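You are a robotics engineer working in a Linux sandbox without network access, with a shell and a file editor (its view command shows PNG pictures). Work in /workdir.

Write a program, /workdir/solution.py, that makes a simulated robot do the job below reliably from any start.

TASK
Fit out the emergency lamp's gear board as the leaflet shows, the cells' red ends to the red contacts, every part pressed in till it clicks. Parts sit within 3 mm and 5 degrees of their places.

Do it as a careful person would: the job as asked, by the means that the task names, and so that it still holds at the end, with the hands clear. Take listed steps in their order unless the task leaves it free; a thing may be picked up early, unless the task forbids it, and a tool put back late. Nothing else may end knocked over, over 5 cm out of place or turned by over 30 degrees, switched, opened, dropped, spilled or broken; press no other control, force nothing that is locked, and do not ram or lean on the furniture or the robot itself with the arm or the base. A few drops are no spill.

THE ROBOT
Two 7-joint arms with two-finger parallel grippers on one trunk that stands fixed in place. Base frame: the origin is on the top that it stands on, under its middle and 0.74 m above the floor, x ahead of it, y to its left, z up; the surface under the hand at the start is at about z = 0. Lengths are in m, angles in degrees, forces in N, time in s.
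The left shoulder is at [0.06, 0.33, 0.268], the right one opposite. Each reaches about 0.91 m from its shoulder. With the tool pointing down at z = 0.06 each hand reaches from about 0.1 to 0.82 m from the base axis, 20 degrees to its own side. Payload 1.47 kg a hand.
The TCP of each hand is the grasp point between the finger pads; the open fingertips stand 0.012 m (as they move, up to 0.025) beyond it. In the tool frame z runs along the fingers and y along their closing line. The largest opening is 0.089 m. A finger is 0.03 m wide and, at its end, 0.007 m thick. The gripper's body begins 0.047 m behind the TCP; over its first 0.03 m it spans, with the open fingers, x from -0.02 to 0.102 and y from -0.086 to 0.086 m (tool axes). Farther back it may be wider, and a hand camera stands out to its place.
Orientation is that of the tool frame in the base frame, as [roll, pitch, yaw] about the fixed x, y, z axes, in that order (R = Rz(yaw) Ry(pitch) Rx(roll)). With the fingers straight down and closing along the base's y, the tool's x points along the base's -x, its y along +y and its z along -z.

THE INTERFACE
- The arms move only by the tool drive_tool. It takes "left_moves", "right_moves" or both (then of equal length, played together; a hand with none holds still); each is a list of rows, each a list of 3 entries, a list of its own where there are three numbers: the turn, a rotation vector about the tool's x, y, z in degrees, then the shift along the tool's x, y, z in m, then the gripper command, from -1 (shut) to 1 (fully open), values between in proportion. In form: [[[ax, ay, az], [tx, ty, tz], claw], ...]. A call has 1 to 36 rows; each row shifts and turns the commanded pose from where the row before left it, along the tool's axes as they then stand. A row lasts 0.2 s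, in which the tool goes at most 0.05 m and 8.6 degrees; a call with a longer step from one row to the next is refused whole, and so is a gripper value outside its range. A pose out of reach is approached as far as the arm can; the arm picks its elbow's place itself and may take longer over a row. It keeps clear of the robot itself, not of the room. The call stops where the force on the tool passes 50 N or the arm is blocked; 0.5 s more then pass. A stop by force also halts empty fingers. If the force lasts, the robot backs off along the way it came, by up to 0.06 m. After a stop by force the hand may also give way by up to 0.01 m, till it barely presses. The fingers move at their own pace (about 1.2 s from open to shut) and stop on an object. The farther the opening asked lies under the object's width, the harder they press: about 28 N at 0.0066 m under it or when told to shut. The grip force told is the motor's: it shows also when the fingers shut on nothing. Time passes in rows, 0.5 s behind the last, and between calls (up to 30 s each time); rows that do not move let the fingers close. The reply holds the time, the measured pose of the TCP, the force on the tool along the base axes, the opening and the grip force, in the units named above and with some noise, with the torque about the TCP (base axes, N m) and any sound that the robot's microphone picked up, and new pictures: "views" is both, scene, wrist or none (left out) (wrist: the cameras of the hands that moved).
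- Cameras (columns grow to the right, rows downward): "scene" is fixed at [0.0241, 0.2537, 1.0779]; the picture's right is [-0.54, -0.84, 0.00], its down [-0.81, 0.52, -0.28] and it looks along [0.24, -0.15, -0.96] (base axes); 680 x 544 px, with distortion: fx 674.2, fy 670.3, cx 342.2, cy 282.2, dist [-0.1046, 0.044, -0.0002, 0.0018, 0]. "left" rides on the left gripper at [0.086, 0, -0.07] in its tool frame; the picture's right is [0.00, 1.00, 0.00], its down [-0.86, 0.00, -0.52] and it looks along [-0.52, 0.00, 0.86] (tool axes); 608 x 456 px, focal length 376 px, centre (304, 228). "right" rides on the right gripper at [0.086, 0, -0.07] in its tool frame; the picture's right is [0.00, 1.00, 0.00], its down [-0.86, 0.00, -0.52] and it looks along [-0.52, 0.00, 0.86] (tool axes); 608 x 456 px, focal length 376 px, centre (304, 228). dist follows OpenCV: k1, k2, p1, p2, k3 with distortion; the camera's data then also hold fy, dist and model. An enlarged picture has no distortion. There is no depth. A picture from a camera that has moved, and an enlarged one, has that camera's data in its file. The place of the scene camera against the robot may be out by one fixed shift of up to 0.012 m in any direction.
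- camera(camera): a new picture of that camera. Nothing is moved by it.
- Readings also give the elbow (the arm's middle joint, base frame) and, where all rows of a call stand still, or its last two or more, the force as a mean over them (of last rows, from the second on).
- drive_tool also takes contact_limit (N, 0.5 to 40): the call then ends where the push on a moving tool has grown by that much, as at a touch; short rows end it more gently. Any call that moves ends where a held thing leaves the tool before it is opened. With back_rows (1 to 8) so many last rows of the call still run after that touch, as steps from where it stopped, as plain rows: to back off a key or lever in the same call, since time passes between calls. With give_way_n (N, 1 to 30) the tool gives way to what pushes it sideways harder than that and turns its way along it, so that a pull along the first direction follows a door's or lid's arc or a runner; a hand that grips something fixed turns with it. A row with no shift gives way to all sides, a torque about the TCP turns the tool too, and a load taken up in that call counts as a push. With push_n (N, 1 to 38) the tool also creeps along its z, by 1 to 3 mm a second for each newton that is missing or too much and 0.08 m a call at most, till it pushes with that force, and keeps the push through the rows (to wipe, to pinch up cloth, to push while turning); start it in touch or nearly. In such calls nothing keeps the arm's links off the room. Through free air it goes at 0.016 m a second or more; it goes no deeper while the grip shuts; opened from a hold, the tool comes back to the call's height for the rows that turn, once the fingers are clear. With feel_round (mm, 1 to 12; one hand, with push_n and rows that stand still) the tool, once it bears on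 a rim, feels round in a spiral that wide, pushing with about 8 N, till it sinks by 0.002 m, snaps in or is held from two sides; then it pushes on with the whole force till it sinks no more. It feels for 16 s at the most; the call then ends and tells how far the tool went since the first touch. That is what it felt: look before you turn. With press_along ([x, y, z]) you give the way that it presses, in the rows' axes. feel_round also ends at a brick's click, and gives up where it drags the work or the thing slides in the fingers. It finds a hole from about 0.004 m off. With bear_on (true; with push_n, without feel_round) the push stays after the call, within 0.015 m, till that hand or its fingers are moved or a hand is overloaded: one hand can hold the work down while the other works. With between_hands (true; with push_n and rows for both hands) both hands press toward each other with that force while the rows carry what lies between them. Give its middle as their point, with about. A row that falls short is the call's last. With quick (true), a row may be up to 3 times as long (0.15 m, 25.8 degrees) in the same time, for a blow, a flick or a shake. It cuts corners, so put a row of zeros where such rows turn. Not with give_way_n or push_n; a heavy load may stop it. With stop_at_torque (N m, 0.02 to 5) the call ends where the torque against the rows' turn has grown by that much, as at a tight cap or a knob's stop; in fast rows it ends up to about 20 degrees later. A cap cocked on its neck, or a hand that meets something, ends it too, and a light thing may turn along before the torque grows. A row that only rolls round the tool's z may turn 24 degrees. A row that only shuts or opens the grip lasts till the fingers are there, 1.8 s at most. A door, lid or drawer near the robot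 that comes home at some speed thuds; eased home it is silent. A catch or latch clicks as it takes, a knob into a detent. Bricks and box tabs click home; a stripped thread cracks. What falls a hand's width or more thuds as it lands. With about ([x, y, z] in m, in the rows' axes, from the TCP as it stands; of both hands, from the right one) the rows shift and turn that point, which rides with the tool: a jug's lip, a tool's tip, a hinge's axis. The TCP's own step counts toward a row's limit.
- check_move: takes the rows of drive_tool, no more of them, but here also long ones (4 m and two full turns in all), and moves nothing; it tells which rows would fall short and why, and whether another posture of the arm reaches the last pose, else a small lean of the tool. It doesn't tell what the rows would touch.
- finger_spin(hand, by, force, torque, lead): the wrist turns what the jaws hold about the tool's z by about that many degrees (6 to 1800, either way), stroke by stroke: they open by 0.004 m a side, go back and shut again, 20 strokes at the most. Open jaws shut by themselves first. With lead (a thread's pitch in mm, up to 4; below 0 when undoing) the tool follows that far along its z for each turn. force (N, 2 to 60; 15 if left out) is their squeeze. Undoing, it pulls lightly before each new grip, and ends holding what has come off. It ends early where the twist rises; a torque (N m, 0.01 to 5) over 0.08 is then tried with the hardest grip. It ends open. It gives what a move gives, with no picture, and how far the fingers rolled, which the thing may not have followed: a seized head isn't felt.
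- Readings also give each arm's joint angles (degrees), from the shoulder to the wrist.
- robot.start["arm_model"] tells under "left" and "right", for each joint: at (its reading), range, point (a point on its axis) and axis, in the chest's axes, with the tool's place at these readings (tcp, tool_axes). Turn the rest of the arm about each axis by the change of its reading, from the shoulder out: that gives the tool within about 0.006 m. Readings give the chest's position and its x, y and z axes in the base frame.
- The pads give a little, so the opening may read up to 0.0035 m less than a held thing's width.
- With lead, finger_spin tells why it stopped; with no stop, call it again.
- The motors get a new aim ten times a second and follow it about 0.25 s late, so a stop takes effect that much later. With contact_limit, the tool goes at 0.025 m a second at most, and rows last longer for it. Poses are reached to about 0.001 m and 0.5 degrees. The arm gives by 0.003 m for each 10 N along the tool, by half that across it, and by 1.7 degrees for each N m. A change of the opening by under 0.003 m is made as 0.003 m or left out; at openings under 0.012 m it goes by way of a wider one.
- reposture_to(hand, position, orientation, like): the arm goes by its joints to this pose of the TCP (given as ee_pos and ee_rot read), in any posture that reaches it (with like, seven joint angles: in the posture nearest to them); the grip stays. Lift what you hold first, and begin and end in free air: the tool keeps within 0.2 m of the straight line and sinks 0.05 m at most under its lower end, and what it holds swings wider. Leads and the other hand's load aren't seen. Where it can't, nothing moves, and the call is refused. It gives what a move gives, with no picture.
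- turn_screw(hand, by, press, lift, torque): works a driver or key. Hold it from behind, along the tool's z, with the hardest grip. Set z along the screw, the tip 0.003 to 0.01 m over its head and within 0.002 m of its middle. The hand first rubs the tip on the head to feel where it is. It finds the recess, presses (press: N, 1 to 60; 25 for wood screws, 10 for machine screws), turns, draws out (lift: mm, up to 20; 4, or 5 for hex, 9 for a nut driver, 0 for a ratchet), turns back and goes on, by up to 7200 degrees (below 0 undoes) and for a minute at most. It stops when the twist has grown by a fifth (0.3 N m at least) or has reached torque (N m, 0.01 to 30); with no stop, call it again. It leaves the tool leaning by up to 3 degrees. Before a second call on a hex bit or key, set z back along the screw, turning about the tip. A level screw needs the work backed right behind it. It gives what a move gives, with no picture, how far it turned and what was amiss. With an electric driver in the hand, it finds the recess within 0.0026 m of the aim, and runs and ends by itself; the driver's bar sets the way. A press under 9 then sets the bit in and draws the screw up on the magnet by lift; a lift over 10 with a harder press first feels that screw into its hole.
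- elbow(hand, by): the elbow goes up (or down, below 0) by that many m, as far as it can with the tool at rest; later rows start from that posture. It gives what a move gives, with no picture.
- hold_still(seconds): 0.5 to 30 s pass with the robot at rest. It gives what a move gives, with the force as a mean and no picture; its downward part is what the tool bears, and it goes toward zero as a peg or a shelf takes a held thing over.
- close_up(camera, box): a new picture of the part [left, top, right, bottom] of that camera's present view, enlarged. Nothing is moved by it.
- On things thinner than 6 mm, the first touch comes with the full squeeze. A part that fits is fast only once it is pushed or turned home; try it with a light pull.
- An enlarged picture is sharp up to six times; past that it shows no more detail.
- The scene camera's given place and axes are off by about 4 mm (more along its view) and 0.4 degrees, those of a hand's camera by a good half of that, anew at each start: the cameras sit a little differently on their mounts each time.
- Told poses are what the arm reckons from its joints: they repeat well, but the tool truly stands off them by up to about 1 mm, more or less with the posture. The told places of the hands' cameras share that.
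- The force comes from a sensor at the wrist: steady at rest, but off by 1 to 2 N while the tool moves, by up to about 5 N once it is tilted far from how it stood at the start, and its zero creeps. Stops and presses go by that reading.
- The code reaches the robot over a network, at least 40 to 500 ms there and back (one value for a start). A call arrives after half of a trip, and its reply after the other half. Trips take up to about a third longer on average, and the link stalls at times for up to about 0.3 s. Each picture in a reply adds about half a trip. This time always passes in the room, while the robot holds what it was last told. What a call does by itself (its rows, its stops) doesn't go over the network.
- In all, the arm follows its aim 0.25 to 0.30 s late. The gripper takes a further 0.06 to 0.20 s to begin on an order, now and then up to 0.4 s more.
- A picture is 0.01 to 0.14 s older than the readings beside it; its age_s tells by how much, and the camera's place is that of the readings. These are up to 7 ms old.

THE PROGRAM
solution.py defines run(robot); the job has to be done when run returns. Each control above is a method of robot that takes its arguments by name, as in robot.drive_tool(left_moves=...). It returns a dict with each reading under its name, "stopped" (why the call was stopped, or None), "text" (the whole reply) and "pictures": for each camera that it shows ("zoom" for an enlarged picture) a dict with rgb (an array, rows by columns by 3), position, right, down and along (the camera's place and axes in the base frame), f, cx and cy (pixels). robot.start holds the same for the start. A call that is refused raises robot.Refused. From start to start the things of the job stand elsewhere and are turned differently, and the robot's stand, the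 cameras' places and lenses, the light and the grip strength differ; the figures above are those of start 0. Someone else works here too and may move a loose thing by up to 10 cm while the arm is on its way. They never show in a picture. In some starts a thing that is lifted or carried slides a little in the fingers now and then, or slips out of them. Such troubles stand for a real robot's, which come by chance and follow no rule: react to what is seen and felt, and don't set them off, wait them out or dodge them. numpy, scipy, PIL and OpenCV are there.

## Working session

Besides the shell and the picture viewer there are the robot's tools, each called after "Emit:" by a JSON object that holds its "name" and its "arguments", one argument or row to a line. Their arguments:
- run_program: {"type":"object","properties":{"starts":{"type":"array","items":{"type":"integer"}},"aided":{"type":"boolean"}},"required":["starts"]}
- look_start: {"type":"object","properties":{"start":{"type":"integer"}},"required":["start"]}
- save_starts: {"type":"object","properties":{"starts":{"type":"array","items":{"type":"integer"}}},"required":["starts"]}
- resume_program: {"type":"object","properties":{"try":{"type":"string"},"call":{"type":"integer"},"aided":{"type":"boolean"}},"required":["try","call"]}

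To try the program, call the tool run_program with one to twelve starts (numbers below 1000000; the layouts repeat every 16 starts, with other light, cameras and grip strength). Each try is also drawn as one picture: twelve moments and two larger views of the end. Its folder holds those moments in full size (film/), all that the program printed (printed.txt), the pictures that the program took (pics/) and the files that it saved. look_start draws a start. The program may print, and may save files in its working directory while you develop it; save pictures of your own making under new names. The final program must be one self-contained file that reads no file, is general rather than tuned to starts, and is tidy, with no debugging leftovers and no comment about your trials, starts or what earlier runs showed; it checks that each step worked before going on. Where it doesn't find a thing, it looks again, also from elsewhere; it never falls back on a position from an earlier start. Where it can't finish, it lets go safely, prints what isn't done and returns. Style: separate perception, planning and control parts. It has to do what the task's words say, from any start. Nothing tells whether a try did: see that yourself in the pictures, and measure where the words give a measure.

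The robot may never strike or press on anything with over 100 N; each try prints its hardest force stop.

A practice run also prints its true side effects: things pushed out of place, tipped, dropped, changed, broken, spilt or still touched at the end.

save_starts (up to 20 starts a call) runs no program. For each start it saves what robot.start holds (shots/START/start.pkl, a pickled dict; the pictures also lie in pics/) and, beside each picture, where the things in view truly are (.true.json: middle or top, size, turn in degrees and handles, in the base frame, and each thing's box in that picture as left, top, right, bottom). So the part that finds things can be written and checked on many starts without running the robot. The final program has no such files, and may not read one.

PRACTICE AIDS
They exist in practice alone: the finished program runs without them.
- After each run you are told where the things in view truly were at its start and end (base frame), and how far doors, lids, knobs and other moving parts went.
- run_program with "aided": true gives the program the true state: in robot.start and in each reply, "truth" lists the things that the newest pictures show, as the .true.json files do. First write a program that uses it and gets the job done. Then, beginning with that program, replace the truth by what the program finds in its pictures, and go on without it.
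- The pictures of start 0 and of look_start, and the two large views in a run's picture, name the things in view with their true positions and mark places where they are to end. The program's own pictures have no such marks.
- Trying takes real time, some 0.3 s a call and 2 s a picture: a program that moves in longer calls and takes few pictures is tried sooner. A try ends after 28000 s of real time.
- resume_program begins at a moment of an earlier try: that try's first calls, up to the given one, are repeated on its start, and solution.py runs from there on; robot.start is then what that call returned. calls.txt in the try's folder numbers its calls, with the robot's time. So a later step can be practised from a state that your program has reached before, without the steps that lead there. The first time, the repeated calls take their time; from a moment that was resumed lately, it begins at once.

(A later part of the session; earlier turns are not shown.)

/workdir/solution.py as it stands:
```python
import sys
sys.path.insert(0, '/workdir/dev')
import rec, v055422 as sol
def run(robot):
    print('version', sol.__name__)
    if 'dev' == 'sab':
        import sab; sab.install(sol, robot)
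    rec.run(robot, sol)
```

```bash
cd /workdir && ls && wc -l src/* && cat build.sh && cat src/10_geometry* src/20_product*
```

```text
build.sh
data
dev
mont.py
pics
runs
shots
solution.py
src
start0
   188 src/10_geometry.py
   191 src/20_product.py
   496 src/30_perception.py
   125 src/33_fallen.py
   213 src/35_bench.py
   140 src/40_robot.py
   404 src/45_planner.py
   201 src/50_control.py
   369 src/60_job.py
  2327 total
#!/bin/bash
# ./build.sh: dev/sol.py only; dev: recording wrapper as solution.py; final: stripped single file
cd /workdir; cat src/*.py > dev/sol.py
cat >> dev/sol.py <<'EOT'

NOTE = None
def note(*a): print("  ", len(NOTE.log) - 1 if NOTE else "", *a, file=getattr(NOTE, "__dict__", {}).get("notes"), flush=True)
def diff(a, b): return (pose_step(inverse(a) @ b) / leeway(1, 1, 1, 1)).round(1)
EOT
if [ "$1" == "final" ]; then cat src/*.py | grep -v '^ *note(' > solution.py; fi
if [ "$1" == "dev" ] || [ "$1" == "sab" ]; then
V=dev/v$(date +%H%M%S).py; cp dev/sol.py $V
cat > solution.py <<EOT
import sys
sys.path.insert(0, '/workdir/dev')
import rec, $(basename $V .py) as sol
def run(robot):
    print('version', sol.__name__)
    if '$1' == 'sab':
        import sab; sab.install(sol, robot)
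    rec.run(robot, sol)
EOT
fi
"""Fits out the emergency lamp's gear board with two arms and their hand cameras.

The file has these parts: geometry helpers, the product as the leaflet shows it,
perception, planning, control, and the job that ties them together.
Lengths are in metres and angles in radians; a pose is a 4 x 4 matrix.
"""
import itertools
from dataclasses import dataclass, field, replace
from functools import lru_cache

import cv2
import numpy as np
from scipy import ndimage
from scipy.linalg import block_diag
from scipy.optimize import least_squares
from scipy.sparse.csgraph import dijkstra
from scipy.spatial import ConvexHull
from scipy.spatial.distance import cdist
from scipy.spatial.transform import Rotation

# =============================================================================
# Geometry
# =============================================================================

MM = 0.001
DEG = np.pi / 180


def shift(x=0.0, y=0.0, z=0.0):
    """A translation; the arguments may be arrays."""
    offset = np.stack(np.broadcast_arrays(x, y, z), -1)
    pose = np.tile(np.eye(4), offset.shape[:-1] + (1, 1))
    pose[..., :3, 3] = offset
    return pose


def turn(axis, angle):
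    """A rotation about the axis "x", "y" or "z"; the angle may be an array."""
    i, j = {"x": (1, 2), "y": (2, 0), "z": (0, 1)}[axis]
    pose = np.tile(np.eye(4), np.shape(angle) + (1, 1))
    pose[..., i, i] = pose[..., j, j] = np.cos(angle)
    pose[..., j, i] = np.sin(angle)
    pose[..., i, j] = -np.sin(angle)
    return pose


def make_pose(rotation, position):
    pose = shift(*position)
    pose[:3, :3] = rotation.as_matrix()
    return pose


def step_pose(step):
    """The pose for six numbers: a shift and a rotation vector."""
    return make_pose(Rotation.from_rotvec(step[3:]), step[:3])


def pose_step(pose):
    return np.r_[pose[:3, 3], Rotation.from_matrix(pose[:3, :3]).as_rotvec()]


def inverse(pose):
    return np.linalg.inv(pose)


def apply(pose, points):
    """Points moved by one pose, or by each of many."""
    points = np.asarray(points, float)
    if points.ndim == 1:
        return pose[..., :3, :3] @ points + pose[..., :3, 3]
    return points @ np.swapaxes(pose[..., :3, :3], -1, -2) + pose[..., None, :3, 3]


def place_of(pose):
    return pose[..., :3, 3]


def heading_of(pose):
    return np.arctan2(pose[1, 0], pose[0, 0])


def tilt_of(pose):
    return np.arccos(np.clip(pose[2, 2], -1, 1))


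def squared(pose):
    """The pose, tipped by the least angle that makes one of its axes plumb."""
    axis = np.abs(pose[2, :3]).argmax()
    tip, _ = Rotation.align_vectors([0, 0, 1], pose[:3, axis] * np.sign(pose[2, axis]))
    return make_pose(tip * Rotation.from_matrix(pose[:3, :3]), place_of(pose))


def gap_between(first, second):
    """Distance and angle between two poses."""
    step = pose_step(inverse(first) @ second)
    return norm(step[:3]), norm(step[3:])


def raised(pose, height):
    return shift(z=height) @ pose


def norm(vectors):
    return np.linalg.norm(vectors, axis=-1)


def unit(vectors):
    vectors = np.asarray(vectors, float)
    return vectors / (norm(vectors)[..., None] + 1e-12)


def wrap(angle):
    return (angle + np.pi) % (2 * np.pi) - np.pi


def circle(count):
    """So many angles, spread evenly round a full turn."""
    return np.arange(count) * 2 * np.pi / count


class Solid:
    """A convex piece in one colour; a print is a piece with next to no thickness."""

    def __init__(self, corners, colour=None):
        self.corners, self.colour = np.asarray(corners, float), colour
        self.hull = ConvexHull(self.corners)
        self.planes = np.unique(self.hull.equations.round(6), axis=0)
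        self.thickness, self.breadth, _ = np.sort(np.ptp(self.corners, axis=0))
        self.is_print = self.thickness < 0.2 * MM
        self.print_normal = np.eye(3)[np.ptp(self.corners, axis=0).argmin()] * self.is_print

    def moved(self, pose):
        return Solid(apply(pose, self.corners), self.colour)

    def distance(self, points):
        """Signed distance of points from the piece, taken a little short near its corners."""
        return (points @ self.planes[:, :3].T + self.planes[:, 3]).max(-1)

    def entry(self, eye, points, inset=0.0):
        """Where rays from the eye enter the piece, as a share of the way to each point; infinite if they miss."""
        slope = (points - eye) @ self.planes[:, :3].T + 1e-12
        crossing = -(self.planes[:, :3] @ eye + self.planes[:, 3] + inset) / slope
        enters, leaves = np.where(slope < 0, crossing, 0).max(-1), np.where(slope > 0, crossing, np.inf).min(-1)
        return np.where(enters < leaves, enters, np.inf)

    def edges(self, spacing):
        """Along all edges, rows of point, direction and the two faces' normals, each as long as its face is wide."""
        rows = []
        for face, neighbours in enumerate(self.hull.neighbors):
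            for k, other in enumerate(neighbours):
                normals = self.hull.equations[[face, other], :3]
                if face < other and normals[0] @ normals[1] < 0.9999:
                    start, end = self.corners[np.delete(self.hull.simplices[face], k)]
                    on_face = np.abs(normals @ (self.corners - start).T) < 1e-7
                    widths = (on_face * norm(np.cross(self.corners - start, unit(end - start)))).max(1)
                    count = int(round(norm(end - start) / spacing + 0.3))
                    rows += [[start + (end - start) * (i + 0.5) / count, unit(end - start), *normals * widths[:, None]]
                             for i in range(count)]
        return np.reshape(rows, (-1, 4, 3))

    def spots(self, spacing):
        """Rows of point and normal, spread evenly over the faces."""
        faces = self.corners[self.hull.simplices]
        area = np.cumsum(norm(np.cross(faces[:, 1] - faces[:, 0], faces[:, 2] - faces[:, 0])) / 2)
        chosen = np.searchsorted(area, np.arange(0.5, area[-1] / spacing ** 2) * spacing ** 2)
        shares = np.random.default_rng(0).dirichlet([1, 1, 1], len(chosen))
        return np.stack([np.einsum("nk,nki->ni", shares, faces[chosen]), self.hull.equations[chosen, :3]], 1)


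def block(x, y, length, width, bottom, top, colour=None, bevel=0.0):
    """A box, with its measures in millimetres."""
    half = np.array([length, width, top - bottom]) / 2 - bevel * (1 - np.eye(3))
    corners = (np.array(list(itertools.product((-1, 1), repeat=3)))[:, None] * half).reshape(-1, 3)
    return Solid(np.unique(corners + [x, y, (top + bottom) / 2], axis=0) * MM, colour)


def turned(x, y, profile, colour=None, facets=24):
    """An upright round piece with a profile of (height, diameter) pairs, in millimetres."""
    corners = [[x + d / 2 * np.cos(a), y + d / 2 * np.sin(a), z] for z, d in profile for a in circle(facets)]
    return Solid(np.array(corners) * MM, colour)


def capsule_balls(start, end, radius):
    """Rows of centre and radius that cover a capsule."""
    count = 1 + int(np.ceil(norm(np.subtract(end, start)) / radius))
    return np.c_[np.linspace(start, end, count), np.full(count, radius)]


# =============================================================================
# The product: the parts, the board, and the leaflet's steps
# =============================================================================

COLOURS = {
    "purple": (135, 80, 180), "red": (205, 45, 40), "orange": (230, 120, 40), "yellow": (225, 180, 35),
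    "blue": (40, 85, 175), "mint": (95, 190, 110), "green": (35, 100, 50),
    "white": (200, 198, 185), "grey": (160, 160, 152), "black": (40, 40, 42),
}
# How far a drop in brightness, besides a change of tint, tells that a piece of this colour ends.
DARKENING = {"white": 0.06, "grey": 0.4, "black": -0.15}
TRAY_COLOUR = "blue"

# Measures of the product, in millimetres.
PRINT, TRAY_FLOOR, BOARD_TOP, POST_TOP = 0.05, 4.0, 11.0, 33.8
CELLS_X, CELL_ROWS, POSTS_Y, BUTTON_X = -75, (31, -31, 0), (-55, 55), 97

UPRIGHT, ON_SIDE, ON_END, UPSIDE_DOWN = np.eye(4), turn("x", np.pi / 2), turn("y", np.pi / 2), turn("x", np.pi)


class Shape:
    """A rigid thing made of convex pieces, with samples of its edges and its coloured faces."""

    def __init__(self, solids, spacing=1.5 * MM):
        self.solids = solids
        self.bodies = [solid for solid in solids if not solid.is_print]
        self.corners = np.vstack([solid.corners for solid in self.bodies])
        self.size = np.ptp(self.corners, axis=0)
        self.radius = norm(self.corners).max()

        edges = [solid.edges(spacing) for solid in solids]
        self.edges = np.vstack(edges)
        self.edge_outward = unit(unit(self.edges[:, 2:]).sum(1))
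        self.edge_owner = np.repeat(np.arange(len(solids)), [len(rows) for rows in edges])
        self.edge_colours = np.array([solid.colour for solid in solids])[self.edge_owner]
        self.edge_breadths = np.array([solid.breadth for solid in solids])[self.edge_owner]
        self.edge_print_normals = np.array([solid.print_normal for solid in solids])[self.edge_owner]
        self.edge_shades = unit([COLOURS[colour] for colour in self.edge_colours])
        self.edge_darkenings = np.array([DARKENING.get(colour, 0.0) for colour in self.edge_colours])

        # Fine print shows its colour only from close by.
        spots = [self._open_spots(solid, 2 * spacing) for solid in solids]
        owner = np.repeat(np.arange(len(solids)), [len(rows) for rows in spots])
        bold = np.array([not solid.is_print or solid.breadth > 6 * MM for solid in solids])[owner]
        self.close_spots, self.close_colours = np.vstack(spots), np.array([solid.colour for solid in solids])[owner]
        self.spots, self.spot_colours = self.close_spots[bold], self.close_colours[bold]
        self.spot_area = (2 * spacing) ** 2

    def _open_spots(self, solid, spacing):
        """Spots of a piece that no other piece covers."""
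        spots = solid.spots(spacing)
        for other in self.solids:
            if other is not solid:
                spots = spots[other.distance(spots[:, 0] + 1.1 * MM * solid.is_print * spots[:, 1]) > 0.7 * MM]
        return spots

    def distance(self, points):
        return np.min([solid.distance(points) for solid in self.bodies], 0)


@dataclass(eq=False)
class Kind:
    """A sort of part. Its frame lies in its middle, with z up as it sits on the board."""
    name: str
    shape: Shape
    seeds: tuple                     # the colours by which it is first noticed
    rests: tuple = (UPRIGHT, ON_SIDE, ON_END, UPSIDE_DOWN)  # the ways of lying in which one view can tell it
    alike: np.ndarray = field(default_factory=lambda: turn("z", circle(2)))  # turns that leave it looking the same
    round_about: int = None          # the axis of a round part
    has_top: bool = True             # or else it is the same upside down
    floor: float = 0.0               # the height of what it usually lies on
    grip_height: float = 10 * MM     # of the fingertips over its bottom
    lead_in: float = 6 * MM          # how high over its seat it may first meet the board
    guided_from: float = 2.8 * MM    # from this height down it can only go home
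    let_go_at: float = 0.0           # how high over its seat the fingers have to leave it
    is_board: bool = False


def plug_in(name, size, colour, prints, seeds, foot_colour=None, **traits):
    """A body on a narrower plug foot; the prints are given with the top at height zero."""
    length, width, height = size
    body = block(0, 0, length, width, 6 - height / 2, height / 2, colour, bevel=0.55)
    foot = block(0, 0, length - 4, width - 4, -height / 2, 6.5 - height / 2, foot_colour or colour, bevel=0.5)
    prints = [solid.moved(shift(z=height / 2 * MM)) for solid in prints]
    return Kind(name, Shape([body, foot] + prints), seeds, floor=TRAY_FLOOR * MM, **traits)


def disc(x, z, diameter, colour):
    return turned(x, 0, [(z - PRINT, diameter), (z + PRINT, diameter)], colour, facets=12)


def fuse(name, length, colour):
    ends = [block(side * (length / 2 - 5), 0, 3.1, 4.1, 0, PRINT, "grey") for side in (-1, 1)]
    return plug_in(name, (length, 14, 23), colour, ends + [block(0, 0, length - 13, 1.2, 0, PRINT, "grey")], (colour,))


def terminal_block(name, poles):
    places = (np.arange(poles) - (poles - 1) / 2) * 7.5
    screws = [disc(x, 0, 5.4, "grey") for x in places]
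    holes = [block(x, side * 8, 4, 2 * PRINT, -11.4, -6.4, "black") for x in places for side in (-1, 1)]
    return plug_in(f"{name} terminal block", (7.5 * poles + 1.5, 16, 22), "mint", screws + holes, ("mint",))


CELL = Kind("cell",
            Shape([turned(0, 0, [(-32.6, 17), (-32, 18.3), (21, 18.3)], "purple").moved(ON_END),
                   turned(0, 0, [(21, 18.3), (31, 18.3), (31.7, 16.8)], "red").moved(ON_END)]),
            ("purple", "red"), rests=(UPRIGHT,), alike=UPRIGHT[None], round_about=0, has_top=False,
            grip_height=5.5 * MM, lead_in=14 * MM, guided_from=8.5 * MM, let_go_at=5.5 * MM)
CLAMP_BAR = Kind("clamp bar",
                 Shape([block(0, 0, 128, 16, -4.5, 4.5, "orange")]
                       + [disc(x, z, 7.1, "black") for x in POSTS_Y for z in (-4.5, 4.5)], spacing=2 * MM),
                 ("orange",), rests=(UPRIGHT, ON_SIDE), has_top=False,
                 grip_height=2.5 * MM, lead_in=9.5 * MM, guided_from=5 * MM)
CHARGER = plug_in("charger module", (52, 24, 30), "black",
                  [block(x, 0, 1.8, 18.1, 0, PRINT, "grey") for x in range(-20, 21, 4)], ("grey",), rests=(UPRIGHT,))
RELAY = plug_in("relay", (20, 17, 30), "blue", [block(0, 0, 11.2, 8.2, 0, PRINT, "grey")],
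                ("grey", "blue"), foot_colour="black")
MAINS_FUSE, BATTERY_FUSE = fuse("mains fuse", 32, "red"), fuse("battery fuse", 22, "yellow")
BUTTON_CAP = Kind("button cap",
                  Shape([turned(0, 0, [(-7, 16), (5.3, 16), (6.8, 13)], "white"), disc(0, -7, 7, "black")]),
                  ("white",), rests=(UPRIGHT, ON_SIDE, UPSIDE_DOWN), alike=turn("z", circle(12)), round_about=2,
                  grip_height=3 * MM, lead_in=8 * MM, guided_from=4.5 * MM)
NARROW_BLOCK, MEDIUM_BLOCK, WIDE_BLOCK = terminal_block("narrow", 2), terminal_block("medium", 3), terminal_block("wide", 4)


@dataclass(eq=False)
class Seat:
    """A part's place in the board's frame, whose x runs from the cells toward the test button."""
    kind: Kind
    x: float
    y: float
    bottom: float = BOARD_TOP
    heading: float = 0.0
    socket: str = None

    @property
    def pose(self):
        height = self.bottom * MM + self.kind.shape.size[2] / 2
        return shift(self.x * MM, self.y * MM, height) @ turn("z", self.heading)


# The leaflet's steps in their order. A cell's red end is its +x end, and so it meets the red contact.
SEATS = [Seat(CELL, CELLS_X, y, bottom=15) for y in CELL_ROWS] + [
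    Seat(CLAMP_BAR, CELLS_X, 0, bottom=POST_TOP, heading=np.pi / 2),
    Seat(CHARGER, 12, 43, socket="white"),
    Seat(RELAY, 66, 43, socket="white"),
    Seat(RELAY, 102, 43, socket="white"),
    Seat(MAINS_FUSE, 0, 0, socket="red"),
    Seat(BATTERY_FUSE, 50, 0, socket="yellow"),
    Seat(BUTTON_CAP, BUTTON_X, 0, bottom=17),
    Seat(MEDIUM_BLOCK, 2, -43, socket="white"),
    Seat(WIDE_BLOCK, 51, -43, socket="white"),
    Seat(NARROW_BLOCK, 97, -43, socket="white"),
]


def board_solids():
    """The bare board: plate, circuit board, sockets, cell contacts and clips, posts, and the button."""
    solids = [block(0, 0, 244, 136, 1.2, 9.4, "white", bevel=1), block(0, 0, 236, 128, 9.4, BOARD_TOP, "green")]
    for seat in SEATS:
        if seat.socket:
            length, width = seat.kind.shape.size[:2] / MM + 3
            solids.append(block(seat.x, seat.y, length, width, BOARD_TOP, 17.1, seat.socket))
    for y in CELL_ROWS:
        solids += [block(CELLS_X + side * 35.4, y, 3.7, 12, BOARD_TOP, 29, colour)
                   for side, colour in ((1, "red"), (-1, "black"))]
        for x in (CELLS_X - 20, CELLS_X + 20):
            solids.append(block(x, y, 5.9, 24.6, BOARD_TOP, 15.2, "black"))
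            solids += [block(x, y + side * 10.9, 5.9, 2.8, 15.2, 24.2, "black") for side in (-1, 1)]
    for y in POSTS_Y:
        solids.append(turned(CELLS_X, y, [(BOARD_TOP, 11.2), (POST_TOP, 11.2)], "white", facets=16))
        solids.append(turned(CELLS_X, y, [(POST_TOP, 6.3), (41.7, 6.3), (42.9, 3.9)], "white", facets=12))
    solids.append(block(BUTTON_X, 0, 11.8, 11.8, BOARD_TOP, 16.8, "black"))
    solids.append(turned(BUTTON_X, 0, [(16.8, 6.2), (24, 6.2), (25, 4.2)], "white", facets=12))
    return solids


@lru_cache(maxsize=2)
def board_after(steps):
    """The board with the parts of so many steps on it."""
    parts = [solid.moved(seat.pose) for seat in SEATS[:steps] for solid in seat.kind.shape.solids]
    return Kind("gear board", Shape(board_solids() + parts, spacing=2.5 * MM), ("yellow",), rests=(UPRIGHT,),
                is_board=True)


# The leaflet leans back on its prop; its frame lies at the middle of its front edge.
LEAFLET_HALF_WIDTH, LEAFLET_SLOPE = 0.21, unit([0.13, 0, 0.265])
LEAFLET = Solid([[x, side * LEAFLET_HALF_WIDTH, z]
                 for x, z in ((0, 0), (0.193, 0), (0.193, 0.265), (0.13, 0.265)) for side in (-1, 1)])
```

```bash
cd /workdir && cat src/40_robot* src/45_planner*
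```

```text
# =============================================================================
# Planning: the arms, the room, and the ways through it
# =============================================================================

SIDES = ("left", "right")
POINTING_DOWN = turn("x", np.pi)
UPPER_ARM = np.array([0.0525, 0.0, 0.293])
FOREARM = np.array([-0.0775, 0.0, 0.3425])
WRIST = np.array([-0.076, 0.0, 0.2473])

# Capsules round the right arm's links as (link, one end, other end, radius); link 7 is the tool.
LINK_CAPSULES = [
    (0, (0, 0, -0.268), (0, 0, -0.06), 0.048),
    (0, (0, 0, -0.31), (0, 0, -0.31), 0.082),
    (1, (0, -0.008, 0), (0, 0.03, 0), 0.050),
    (2, (0, 0.075, 0), (0, 0.075, 0.09), 0.048),
    (2, (0, 0.06, 0.11), (0, 0, 0.16), 0.046),
    (3, (0, 0, 0.19), (0.0525, 0, 0.293), 0.048),
    (4, (0, -0.07, 0), (-0.0775, -0.06, 0.07), 0.047),
    (4, (-0.0775, -0.03, 0.08), (-0.0775, 0, 0.16), 0.044),
    (5, (0, -0.01, -0.15), (0, -0.07, -0.09), 0.040),
    (5, (0, -0.07, -0.05), (0, -0.06, 0), 0.040),
    (6, (0, -0.02, 0), (-0.076, 0, 0), 0.042),
    (6, (-0.076, 0, -0.02), (-0.076, 0, 0.08), 0.044),
    (7, (0, -0.012, -0.115), (0, 0.012, -0.115), 0.042),
    (7, (0, -0.025, -0.075), (0, 0.025, -0.075), 0.028),
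    (7, (0.045, 0, -0.10), (0.086, 0, -0.075), 0.021),
]
TRUNK_CAPSULES = [
    ((0, 0, 0.0), (0, 0, 0.035), 0.054),
    ((0.048, 0.015, 0.068), (-0.11, 0.015, 0.068), 0.020),
    ((0.048, -0.015, 0.068), (-0.11, -0.015, 0.068), 0.020),
    ((0, 0, 0.08), (-0.20, 0, 0.80), 0.028),
]
TRUNK_BALLS = np.vstack([capsule_balls(*capsule) for capsule in TRUNK_CAPSULES])
HAND_BALLS = np.vstack([capsule_balls(*capsule) for link, *capsule in LINK_CAPSULES if link == 7])
FINGER_WIDTH = 31 * MM


def tip_reach(opening):
    """How far the fingertips stand beyond the TCP; they swing forward as they shut."""
    return np.sqrt(0.055 ** 2 - (opening / 2 - 0.009) ** 2) - 0.030


def finger_solids(opening):
    """The fingers in the tool frame: plate, backing, knuckle and link of each."""
    tip, inner = tip_reach(opening) / MM, opening / 2 / MM
    return [block(0, side * (inner + (near + far) / 2), width, far - near, tip - top, tip - bottom)
            for side in (-1, 1)
            for width, near, far, bottom, top in ((31, 0, 7, 0, 38), (17, 7, 13, 8, 38), (29, 2, 19, 38, 70),
                                                  (18, 19, 48, 48, 85))]


def finger_balls(opening):
    tip, inner = tip_reach(opening), opening / 2
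    return np.array([[0, side * (inner + out), tip - up, radius] for side in (-1, 1)
                     for out, up, radius in ((0.003, 0.014, 0.016), (0.008, 0.038, 0.017), (0.020, 0.068, 0.023))])


def hand_pose(position, heading, lean=0.0):
    """A tool pointing down, its camera on the heading's side; a positive lean lifts the camera."""
    return shift(*position) @ turn("z", heading) @ POINTING_DOWN @ turn("y", lean)


class Chain:
    """Kinematics and outline of one arm. The left arm mirrors the right one."""

    def __init__(self, side, start):
        model = start["arm_model"][side]
        self.mirror = np.sign(model["axis"][0][2])
        self.signs = np.array([self.mirror, 1] * 3 + [self.mirror])
        self.shoulder = np.add(model["point"][0], start["chest position"])
        self.limits = np.array(model["range"]) * DEG
        balls = [(link, ball * [1, self.mirror, 1, 1])
                 for link, *capsule in LINK_CAPSULES for ball in capsule_balls(*capsule)]
        self.ball_links = np.array([link for link, _ in balls])
        self.link_balls = np.array([ball for _, ball in balls])

    def frames(self, joints):
        """The frames of the foot, the six links and the tool, for one posture or many."""
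        a = np.moveaxis(np.asarray(joints) * self.signs, -1, 0)
        steps = [turn("z", a[0]), turn("y", a[1]), turn("z", a[2]), shift(*UPPER_ARM) @ turn("y", a[3]),
                 shift(*FOREARM) @ turn("z", a[4]), turn("y", a[5]), shift(*WRIST) @ turn("z", a[6] + np.pi)]
        foot = np.broadcast_to(shift(*self.shoulder), steps[0].shape)
        return np.stack(list(itertools.accumulate(steps, np.matmul, initial=foot)), -3)

    def tool(self, joints):
        return self.frames(joints)[..., 7, :, :]

    def balls(self, joints, extra):
        """Centres, radii and link numbers of the outline, with extra balls given in the tool frame."""
        balls, links = np.vstack([self.link_balls, extra]), np.r_[self.ball_links, np.full(len(extra), 7)]
        frames = self.frames(joints)[..., links, :3, :]
        return np.einsum("...kij,kj->...ki", frames[..., :3], balls[:, :3]) + frames[..., 3], balls[:, 3], links

    def allows(self, joints):
        """Which postures keep off the joints' stops and have the elbow up."""
        margins = np.array([7, 7, 7, 1.7, 7, 7, 12]) * DEG
        within = ((joints > self.limits[:, 0] + margins) & (joints < self.limits[:, 1] - margins)).all(1)
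        return within & (np.abs(joints[:, [0, 2, 4]]) < np.array([140, 110, 70]) * DEG).all(1) & (joints[:, 5] > -40 * DEG)

    def followed(self, joints, pose):
        """The postures that these become as the tool goes to a pose nearby, and which of them get there."""
        for _ in range(4):
            frames = self.frames(joints)[:, 1:]
            axes = np.where(np.arange(7)[:, None] % 2, frames[..., :3, 1], frames[..., :3, 2]) * self.signs[:, None]
            rates = np.concatenate([np.cross(axes, place_of(frames[:, 6:]) - place_of(frames)), axes], -1)
            misses = np.c_[place_of(pose) - place_of(frames[:, 6]),
                           Rotation.from_matrix(pose[:3, :3] @ np.swapaxes(frames[:, 6, :3, :3], 1, 2)).as_rotvec()]
            joints = joints + (rates @ np.linalg.solve(np.swapaxes(rates, 1, 2) @ rates + 1e-5 * np.eye(6), misses[..., None]))[..., 0]
        return joints, self.allows(joints) & (norm(misses) < 2 * MM)

    def postures(self, pose):
        """The elbow-up postures that reach a pose, sampled along the last joint."""
        a7 = np.arange(-174, 175, 2) * DEG
        wrist = pose @ turn("z", -np.pi - a7) @ shift(*-WRIST)
        span = place_of(wrist) - self.shoulder
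        upper, fore = norm(UPPER_ARM), norm(FOREARM)
        bend = (norm(span) ** 2 - upper ** 2 - fore ** 2) / (2 * upper * fore)
        a4 = (np.arccos(np.clip(bend, -1, 1)) + np.arctan2(UPPER_ARM[0], UPPER_ARM[2])
              - np.arctan2(FOREARM[0], FOREARM[2]))
        from_elbow = apply(turn("y", -a4), UPPER_ARM) + FOREARM
        from_wrist = np.einsum("nji,nj->ni", wrist[:, :3, :3], span)
        square = from_elbow[:, 0] ** 2 - from_wrist[:, 1] ** 2
        across = np.sign(from_elbow[:, 0]) * np.sqrt(np.maximum(square, 0))
        found = []
        for reach in (across, -across):
            a6 = wrap(np.arctan2(reach, from_elbow[:, 2]) - np.arctan2(from_wrist[:, 0], from_wrist[:, 2]))
            a5 = wrap(np.arctan2(0, from_elbow[:, 0]) - np.arctan2(from_wrist[:, 1], reach))
            rest = wrist @ turn("y", -a6) @ turn("z", -a5) @ turn("y", -a4)
            for way in (1, -1):
                a1 = np.arctan2(way * rest[:, 1, 2], way * rest[:, 0, 2])
                a2 = way * np.arccos(np.clip(rest[:, 2, 2], -1, 1))
                a3 = np.arctan2(way * rest[:, 2, 1], -way * rest[:, 2, 0])
                joints = np.stack([a1, a2, a3, a4, a5, a6, a7], 1) * self.signs
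                found.append(joints[(np.abs(bend) < 0.98) & (square > 0)])
        joints = np.vstack(found)
        return joints[self.allows(joints)]


FULL_OPENING, SHUT = 0.0888, 0.0
RELEASE_GAP = 5 * MM
CARRY_HEIGHT = 0.068   # of the lowest point of the hand and its load
TRANSIT_FLOOR = 0.050  # nothing on the bench is higher
OPEN_FINGERS = finger_balls(FULL_OPENING)
GUARDED_HAND = np.vstack([OPEN_FINGERS, np.r_[place_of(CAMERA_MOUNT), 0.032]])  # as the robot keeps it off its arms
LEANS = np.arange(-30, 61, 15) * DEG


class Setback(Exception):
    """A step went wrong in a way that another try may put right."""


@dataclass(eq=False)
class Grasp:
    thing: Thing
    hold: np.ndarray  # the tool's pose in the part's frame
    width: float
    lean: float
    cost: float

    def __post_init__(self):
        self.pose = self.thing.pose @ self.hold


@dataclass(eq=False)
class Transfer:
    """How an arm takes a part to a goal, with the postures from which it goes down at either end."""
    arm: "Arm"
    grasp: Grasp
    entry: np.ndarray  # where the hand comes down before it slides to the grasp
    opening: float
    goal: np.ndarray
    over_part: np.ndarray
    over_goal: np.ndarray
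    cost: float
    to_seat: bool = False


@lru_cache(maxsize=64)
def finger_points(opening):
    solids = finger_solids(opening)
    return np.vstack([np.r_[solid.corners, solid.edges(4 * MM)[:, 0], solid.spots(6 * MM)[:, 0]] for solid in solids[:3] + solids[4:7]])


@lru_cache(maxsize=None)
def bearing_points(kind, axis):
    """The points of a part on which pads that close along this axis can bear."""
    body = kind.shape.solids[0].corners
    on_line = kind.round_about not in (None, axis)
    return np.array(list(itertools.product(*(
        [0.0] if k == axis or on_line and k != kind.round_about
        else np.arange(body[:, k].min() + 1 * MM, body[:, k].max(), (1 if on_line else 2) * MM) for k in range(3)))))


def grasps_of(thing, leans=LEANS, offsets=np.linspace(-1, 1, 9)):
    """The ways to pinch a part from above, with the fingertips clear of what it stands on."""
    kind, size = thing.kind, thing.kind.shape.size
    roll = inverse(thing.pose) @ levelled(thing)
    upward = (thing.pose @ roll)[2, :3]
    top = np.abs(upward).argmax()
    up = np.eye(3)[top] * np.sign(upward[top])
    heights = [kind.grip_height if up[2] > 0 or kind.round_about == 0 else 2.5 * MM]
    if up[2] < 1 and kind.round_about != 0 or thing.is_perched:
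        heights += [heights[0] + rise for rise in ((2 * MM,) if kind.round_about == 0 else (5 * MM, 10 * MM))]
    spins = turn("z", np.array([0, 30, 60]) * DEG) if kind.round_about == top else [roll]
    for axis in (k for k in range(3) if k != top and size[k] < 0.07):
        points, tip = bearing_points(kind, axis), tip_reach(size[axis])
        farthest = max(0.35 * size[3 - top - axis], 13 * MM)
        for closing, lean, offset, height in itertools.product(np.outer((1, -1), np.eye(3)[axis]), leans, offsets, heights):
            ahead, low_corner = np.cross(up, closing), max(FINGER_WIDTH / 2 * abs(np.sin(lean)) - kind.let_go_at / 2, 0)
            tips = ahead * offset * farthest + up * (height + low_corner - size[top] / 2)
            hold = make_pose(Rotation.from_matrix(np.transpose([ahead, closing, -up])), tips) @ turn("y", lean) @ shift(z=-tip)
            x, _, z = apply(inverse(hold), points).T
            borne = ((np.abs(x) < FINGER_WIDTH / 2) & (z < tip - 1.5 * MM)).sum()
            if borne >= (4 if kind.round_about == top else 8):
                awkward = axis != 1 and kind.round_about != top
                cost = abs(lean) / (15 * DEG) + 1.2 * abs(offset) + 12 / min(borne, 24) + 2 * awkward + heights.index(height)
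                yield from (Grasp(thing, spin @ hold, size[axis], lean, cost) for spin in spins)


def load_balls(load):
    """Balls round a part that is given in the tool frame."""
    size = load.kind.shape.size
    radius = norm(np.sort(size)[:2]) / 2
    end = np.eye(3)[size.argmax()] * max(size.max() / 2 - 0.6 * radius, 0)
    return capsule_balls(apply(load.pose, end), apply(load.pose, -end), radius)


def hand_balls(opening, load=None):
    return np.vstack([finger_balls(opening), load_balls(load)]) if load else finger_balls(opening)


def at_carry_height(tool, opening, load=None):
    points = np.vstack([finger_points(opening)] + ([apply(load.pose, load.kind.shape.corners)] if load else []))
    return raised(tool, CARRY_HEIGHT - apply(tool, points)[:, 2].min())


def entry_for(tool, sidling):
    """Where a hand comes down before it slides to its grasp between the pads' planes.

    Next to the robot's foot it leans away and sidles in from that side.
    """
    way = tool[:3, 2] * [-1, -1, 0] if sidling else [0, 0, 1] - tool[2, 1] * tool[:3, 1]
    return shift(*unit(way) * 25 * MM) @ tool


def looking_at(target, distance, heading, lean):
    """The tool pose from which the camera has the target a little above the middle of its picture."""
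    tool = hand_pose((0, 0, 0), heading, lean)
    return shift(*(target - apply(tool @ CAMERA_MOUNT, unit([0, -0.1, 1]) * distance))) @ tool


def discomfort(joints):
    """How far postures are from those that the arm keeps to by itself."""
    bent = np.abs(joints) / DEG
    return bent[:, 2] / 200 + bent[:, 4] / 60 + np.maximum(bent[:, 6] - 135, 0) / 30


def joint_travel(first, second):
    return norm((first - second) * [1, 1, 0.7, 1, 0.5, 0.5, 0.3])


class Planner:
    """Chooses grasps, postures, viewpoints and routes that keep clear of the room and of the robot."""

    def __init__(self, bench, arms, scene_camera):
        self.bench, self.arms = bench, arms
        self.fixed_balls = np.vstack([TRUNK_BALLS, np.r_[scene_camera, 0.09]])
        self.random = np.random.default_rng(0)
        self.failed_grasps = []
        self.parked = {}
        for arm in arms:
            outward = np.sign(arm.chain.shoulder[1])
            joints = arm.chain.postures(hand_pose(arm.chain.shoulder + [0.22, 0.04 * outward, 0.26], 0.0))
            self.parked[arm] = joints[discomfort(joints).argmin()]

    def other(self, arm):
        return self.arms[1 - self.arms.index(arm)]

    def robot_balls(self, looking):
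        """All of the robot that can get in the way of this arm's camera."""
        rows = [TRUNK_BALLS]
        for arm in self.arms:
            centres, radii, links = arm.chain.balls(arm.joints, finger_balls(arm.width))
            rows.append(np.c_[centres, radii][(links < 6) | (arm is not looking)])
        return np.vstack(rows)

    def room(self, arm, joints, extra, hand_floor=TRANSIT_FLOOR, other_joints=None):
        """For each posture, the room to spare at the bench, the walls, the leaflet, the trunk, the other arm,
        the arm itself, and the postures that it has refused.
        """
        centres, radii, links = arm.chain.balls(joints, np.vstack([extra, GUARDED_HAND]))
        moving = links > 1
        real = moving & (np.arange(len(links)) < len(links) - len(GUARDED_HAND))
        other = self.other(arm)
        other_balls = other.chain.balls(self.parked[other] if other_joints is None else other_joints, GUARDED_HAND)

        def gap(chosen, distances):
            return (distances.reshape(len(joints), -1) - radii[chosen]).min(1)

        def gap_to_balls(chosen, other_centres, other_radii):
            return gap(chosen, (cdist(centres[:, chosen].reshape(-1, 3), other_centres) - other_radii).min(1))

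        first, second = np.nonzero(links[:, None] - links > np.where(links[:, None] == 7, 1, 2))
        apart = norm(centres[:, first] - centres[:, second]) - radii[second] - np.where(links[first] == 7, 0.016, 0.005)
        from_refused = joint_travel(joints[:, None], np.reshape(arm.refused, (-1, 7))).min(1, initial=np.pi)
        return np.c_[gap(real, centres[:, real, 2] - np.where(links[real] < 7, TRANSIT_FLOOR, hand_floor)),
                     gap(real, (self.bench.walls - centres[:, real, :2]).min(-1)) - 0.03,
                     gap(real, self.bench.leaflet.distance(centres[:, real])) - 0.012,
                     gap_to_balls(real, self.fixed_balls[:, :3], self.fixed_balls[:, 3]) - 0.005,
                     gap_to_balls(moving, *other_balls[:2]) - 0.022,
                     gap(first, apart),
                     0.1 * (from_refused - 12 * DEG)]

    def posture(self, arm, tool, extra, down_to=None, squeeze=0.0):
        """The best posture for a pose and its cost, or None.

        The arm must be free to go down to another pose, where it may have so much less room at the arms.
        """
        lowest, floor = (tool, TRANSIT_FLOOR) if down_to is None else (down_to, -1.0)
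        found = arm.chain.postures(lowest)
        found = found[discomfort(found).argsort()[:48:2]]
        rounds = [(found[:1], 0), (found[1:], 0)]
        if arm.is_near(tool):
            present, reached = arm.chain.followed(arm.joints[None], lowest)
            rounds.insert(0, (present[reached], -1.5))
        best = None, np.inf
        for lower, bonus in rounds:
            if len(lower) and discomfort(lower).min() + bonus < best[1] - 0.05:
                upper, reached = arm.chain.followed(lower, tool)
                high, low = self.room(arm, upper, extra), self.room(arm, lower, extra, hand_floor=floor)
                lacking = np.maximum(-low[:, 4:6].min(1), 0)
                low[:, 4:6] += squeeze
                room = np.minimum(high, low)[:, 1:].min(1)
                cost = discomfort(lower) + bonus + np.maximum(0.025 - room, 0) * 60 + lacking * 400
                cost[~reached | (room < 0) | (low[:, 0] < 0)] = np.inf
                best = min(best, (upper[cost.argmin()], cost.min()), key=lambda choice: choice[1])
        return best if np.isfinite(best[1]) else None

    def hand_fits(self, tool, opening, ignored=()):
        """Whether the hand at this pose keeps off the table and the things on it."""
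        tips, body = apply(tool, finger_points(opening)), apply(tool, HAND_BALLS[:, :3])
        if tips[:, 2].min() < 1 * MM or (body[:, 2] - HAND_BALLS[:, 3]).min() < 14 * MM:
            return False
        low = body[:, 2] - HAND_BALLS[:, 3] < TRANSIT_FLOOR
        return self.bench.is_clear(tips, 1.2 * MM, ignored) and all(
            self.bench.is_clear(centre[None], radius, ignored) for centre, radius in zip(body[low], HAND_BALLS[low, 3]))

    def work_posture(self, arm, tool, opening, load=None, sidling=False):
        """The posture at carry height from which the arm goes down to this pose, and its cost, or None."""
        over = at_carry_height(entry_for(tool, sidling), opening, load)
        return self.posture(arm, over, hand_balls(opening, load), down_to=tool, squeeze=15 * MM * sidling)

    def posture_over(self, arm, tool):
        """The posture from which the arm can lower its load to this pose and let go of it there."""
        posture = self.work_posture(arm, tool, arm.width + RELEASE_GAP, arm.load)
        if not posture:
            raise Setback("it can't be brought there as it is held")
        return posture[0]

    def resting_place(self, arm):
        """A pose on bare table for the part that the arm holds and the posture over it; failing that, straight down."""
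        held, options = arm.held, []
        upward = levelled(held)[2, :3]
        level, _ = Rotation.align_vectors([0, 0, 1], levelled(held)[:3, np.abs(upward).argmax()] * np.sign(upward[np.abs(upward).argmax()]))
        pose = make_pose(level * Rotation.from_matrix(held.pose[:3, :3]), (0, 0, 0))
        pose = raised(pose, -apply(pose, held.kind.shape.corners)[:, 2].min())
        for spot, heading in itertools.product(self.bench.free_spots(held.kind.shape.radius + 25 * MM), circle(8)):
            goal = shift(*spot) @ turn("z", heading) @ pose
            posture = self.work_posture(arm, goal @ inverse(arm.load.pose), arm.width, arm.load)
            if posture:
                options.append((posture[1] + joint_travel(arm.joints, posture[0]), goal, posture[0]))
        below = raised(held.pose, -apply(held.pose, held.kind.shape.corners)[:, 2].min())
        return min(options, key=lambda option: option[0], default=(0, below, arm.joints))[1:]

    def press_posture(self, arm, top):
        """An arm, a pose that has its shut fingertips on this point, and the posture over it; the nearest first."""
        options = [(2 * (presser is not arm) + abs(lean) / 8 + abs(spin) / 90, presser, lean * DEG, spin * DEG)
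                   for presser in self.arms for lean in (0, 15, -15, 30) for spin in range(-150, 181, 30)]
        best, choice = np.inf, None
        for cost, presser, lean, spin in sorted(options, key=lambda option: option[0]):
            tool = hand_pose(top, heading_of(arm.aim) + spin, lean) @ shift(np.sign(lean) * FINGER_WIDTH / 2, 0, -tip_reach(SHUT))
            posture = cost + 1 < best and self.hand_fits(raised(tool, 1 * MM), SHUT) and self.work_posture(presser, tool, SHUT)
            if posture and cost + posture[1] < best:
                best, choice = cost + posture[1], (presser, tool, posture[0])
        if choice is None:
            raise Setback("no hand gets at its top")
        return choice

    def views_round(self, arm, target, distance):
        """Postures that look at a target from three sides, in the order in which the wrist passes them."""
        found = [self.posture(arm, looking_at(target, distance, heading, 10 * DEG), OPEN_FINGERS)
                 for heading in circle(18)]
        postures = sorted((posture[0] for posture in found if posture), key=lambda joints: joints[6] * -np.sign(arm.joints[6] or 1))
        return [postures[k * len(postures) // 6] for k in (1, 3, 5)] if len(postures) >= 3 else postures

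    def search_view(self, interest):
        """The arm and the posture from which a camera sees most of what is of interest, or None."""
        targets = [np.array([x, y, 0]) for x in np.arange(0.1, 0.55, 0.1) for y in np.arange(-0.5, 0.65, 0.1)]
        tools = np.array([looking_at(target, 0.33, heading, 20 * DEG) for target in targets for heading in circle(8)])
        x, y, depth = np.moveaxis(apply(inverse(tools @ CAMERA_MOUNT), SEARCH_GRID), -1, 0)
        seen = (depth < SHARP_RANGE) & (np.abs(x) < 0.75 * depth) & (y > -0.55 * depth) & (y < 0.12 * depth)
        gains = seen @ interest * self.random.uniform(0.85, 1, len(tools))
        choices = []
        for index in np.argsort(-gains):
            for arm in self.arms:
                posture = self.posture(arm, tools[index], OPEN_FINGERS)
                if posture:
                    effort = posture[1] + joint_travel(arm.joints, posture[0]) + 2 * self.other(arm).at_work
                    choices.append((gains[index] / (8 + effort), arm, posture[0]))
            if len(choices) >= 10:
                break
        return max(choices, key=lambda choice: choice[0])[1:] if choices else None

    def route(self, arm, goal):
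        """Postures that lead the arm to the goal, nowhere with less room than at either end or than is ample."""
        start, extra = arm.joints, hand_balls(arm.width, arm.load)

        def room(joints):
            return self.room(arm, joints, extra, other_joints=self.other(arm).joints)

        def free(first, second):
            count = 2 + int(joint_travel(first, second) / (2 * DEG))
            return (room(np.linspace(first, second, count)) > least).all()

        least = np.minimum(room(np.array([start, goal])).min(0) - 3 * MM, [0.0, 0.01, 0.02, 0.02, 0.02, 0.015, 0.0])
        if free(start, goal):
            return [goal]
        count = 300
        shares = self.random.uniform(-0.3, 1.3, (count, 2)).clip(0, 1)[:, [0, 0, 0, 0, 0, 0, 1]]
        detours = self.random.normal(size=(count, 7)) * self.random.uniform(3, 35, (count, 1)) * DEG
        detours[:, 5] = detours[:, 5] / 3 - detours[:, 1] - detours[:, 3]
        nodes = (start + shares * (goal - start) + detours).clip(*(arm.chain.limits + [8 * DEG, -8 * DEG]).T)
        nodes = np.vstack([start, goal, nodes[(room(nodes) > least + 5 * MM).all(1)][:90]])
        lengths, checked = joint_travel(nodes[:, None], nodes) + 0.15, set()
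        while True:
            before = dijkstra(lengths, indices=1, return_predecessors=True)[1]
            if before[0] < 0:
                raise Setback(f"no free way for the {arm.side} arm")
            path = [0]
            while path[-1] != 1:
                path.append(before[path[-1]])
            for first, second in zip(path, path[1:]):
                if (first, second) not in checked and not free(nodes[first], nodes[second]):
                    lengths[first, second] = lengths[second, first] = 0
                    break
                checked.add((first, second))
            else:
                return list(nodes[path[1:]])


class TransferSearch:
    """Looks for the best way to bring a part to its seat, straight or by way of a new grasp."""

    def __init__(self, planner, seat):
        self.planner, self.bench, self.kind = planner, planner.bench, seat.kind
        self.seat_poses = raised(self.bench.board.pose @ seat.pose, seat.kind.let_go_at) @ seat.kind.alike
        self.known = {}

    def best(self, things, may_detour):
        """The best transfer of any of these parts, or None. Jostling others and sidling in are last resorts."""
        grasps = [grasp for thing in things for grasp in grasps_of(thing)]
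        for grasp in grasps:
            failures = sum(np.all(np.less(gap_between(grasp.pose, pose), (5 * MM, 10 * DEG)))
                           for pose in self.planner.failed_grasps)
            grasp.cost += 2 * (1 - grasp.thing.trust) + 3 * failures
        for jostling, sidling in ((False, False), (True, False), (False, True)):
            direct = self._cheapest(self._to_seat(grasps), jostling, sidling)
            if direct and (direct.cost < 6 or not may_detour):
                return replace(direct, to_seat=True)
            detour = self._cheapest(self._to_table(grasps), jostling, sidling)
            if direct or detour:
                return detour if not direct or detour and detour.cost < direct.cost else replace(direct, to_seat=True)
        return None

    def _to_seat(self, grasps):
        return [(grasp.cost, grasp, self.seat_poses) for grasp in grasps if tilt_of(levelled(grasp.thing)) < 35 * DEG]

    def _onward_cost(self, pose):
        """What it would cost to bring the part to its seat from this pose on the table."""
        grasps = [grasp for grasp in grasps_of(Thing(self.kind, pose), [0.0], [0, 1]) if grasp.cost < 2]
        onward = self._cheapest(self._to_seat(grasps), jostling=True)
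        return min(onward.cost, 5) if onward else 5

    def _to_table(self, grasps):
        """Ways to set a part down on bare table, turned toward upright; it may topple the last few degrees."""
        kind, options = self.kind, []
        spots = self.bench.free_spots(kind.shape.radius + 25 * MM)
        places = [shift(*spot) @ turn("z", heading) for spot in spots for heading in circle(12)]
        onward = [0 if kind.round_about == 2 else self._onward_cost(raised(place, kind.shape.size[2] / 2)) for place in places]
        topple = (30 if kind.round_about == 2 else 12) * DEG
        for grasp, swing in itertools.product(grasps, (0, np.pi / 2, -np.pi / 2, np.pi / 2 - topple, topple - np.pi / 2)):
            if not LEANS[0] - 4 * DEG < grasp.lean + swing < LEANS[-1] + 4 * DEG:
                continue
            resting = hand_pose((0, 0, 0), 0.0, grasp.lean + np.sign(swing) * np.pi / 2) @ inverse(grasp.hold)
            tool = hand_pose((0, 0, 0), 0.0, grasp.lean + swing)
            part, quarters_left = tool @ inverse(grasp.hold), round(tilt_of(resting) / (np.pi / 2))
            bottom = apply(part, kind.shape.corners)[:, 2].min()
            lowest = min(bottom, apply(tool, finger_points(grasp.width))[:, 2].min() - 2 * MM)
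            cost = grasp.cost + (bottom - lowest) / (2 * MM) + (0 < abs(swing) < np.pi / 2) + 12 * quarters_left
            part = turn("z", 0 if quarters_left else -heading_of(resting)) @ shift(-part[0, 3], -part[1, 3], -lowest) @ part
            options += [(cost + later, grasp, [place @ part]) for place, later in zip(places, onward)]
        return options

    def _once(self, function, tool, *arguments):
        key = (function, tool.round(4).tobytes(), *arguments)
            self.known[key] = function(tool, *arguments)

    def _opening(self, tool, grasp, jostling, sidling):
        ignored = self.bench.loose + [grasp.thing] if jostling else [grasp.thing]
        poses = (tool, entry_for(tool, sidling))[:1 + sidling]
        if not self.planner.hand_fits(tool, grasp.width, ignored):
            return None
        return next((grasp.width + gap for gap in (14 * MM, 8 * MM)
                     if all(self.planner.hand_fits(pose, grasp.width + gap, ignored) for pose in poses)), None)

    def _posture(self, tool, arm, opening, sidling=False):
        return self.planner.work_posture(arm, tool, opening, sidling=sidling)

    def _cheapest(self, options, jostling, sidling=False):
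        """Among the cheapest workable options of (cost, grasp, goals), the one that suits an arm best."""
        best, limit = None, np.inf
        for cost, grasp, goals in sorted(options, key=lambda option: option[0]):
            if cost > limit:
                break
            opening = self._once(self._opening, grasp.pose, grasp, jostling, sidling)
            for arm in self.planner.arms if opening else ():
                over_part = self._once(self._posture, grasp.pose, arm, opening, sidling)
                for goal in goals if over_part else ():
                    tool, release = goal @ grasp.hold, grasp.width + RELEASE_GAP
                    over_goal = self._once(self._posture, tool, arm, release)
                    if over_goal and self._once(self.planner.hand_fits, tool, release, (grasp.thing,)):
                        way = joint_travel(arm.joints, over_part[0]) + joint_travel(over_part[0], over_goal[0])
                        total = cost + over_part[1] + over_goal[1] + 0.3 * way + (opening < grasp.width + 10 * MM)
                        limit = min(limit, max(cost + 0.2, total - 2))
                        if best is None or total < best.cost:
                            best = Transfer(arm, grasp, entry_for(grasp.pose, sidling), opening, goal,
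                                            over_part[0], over_goal[0], total)
        return best
```

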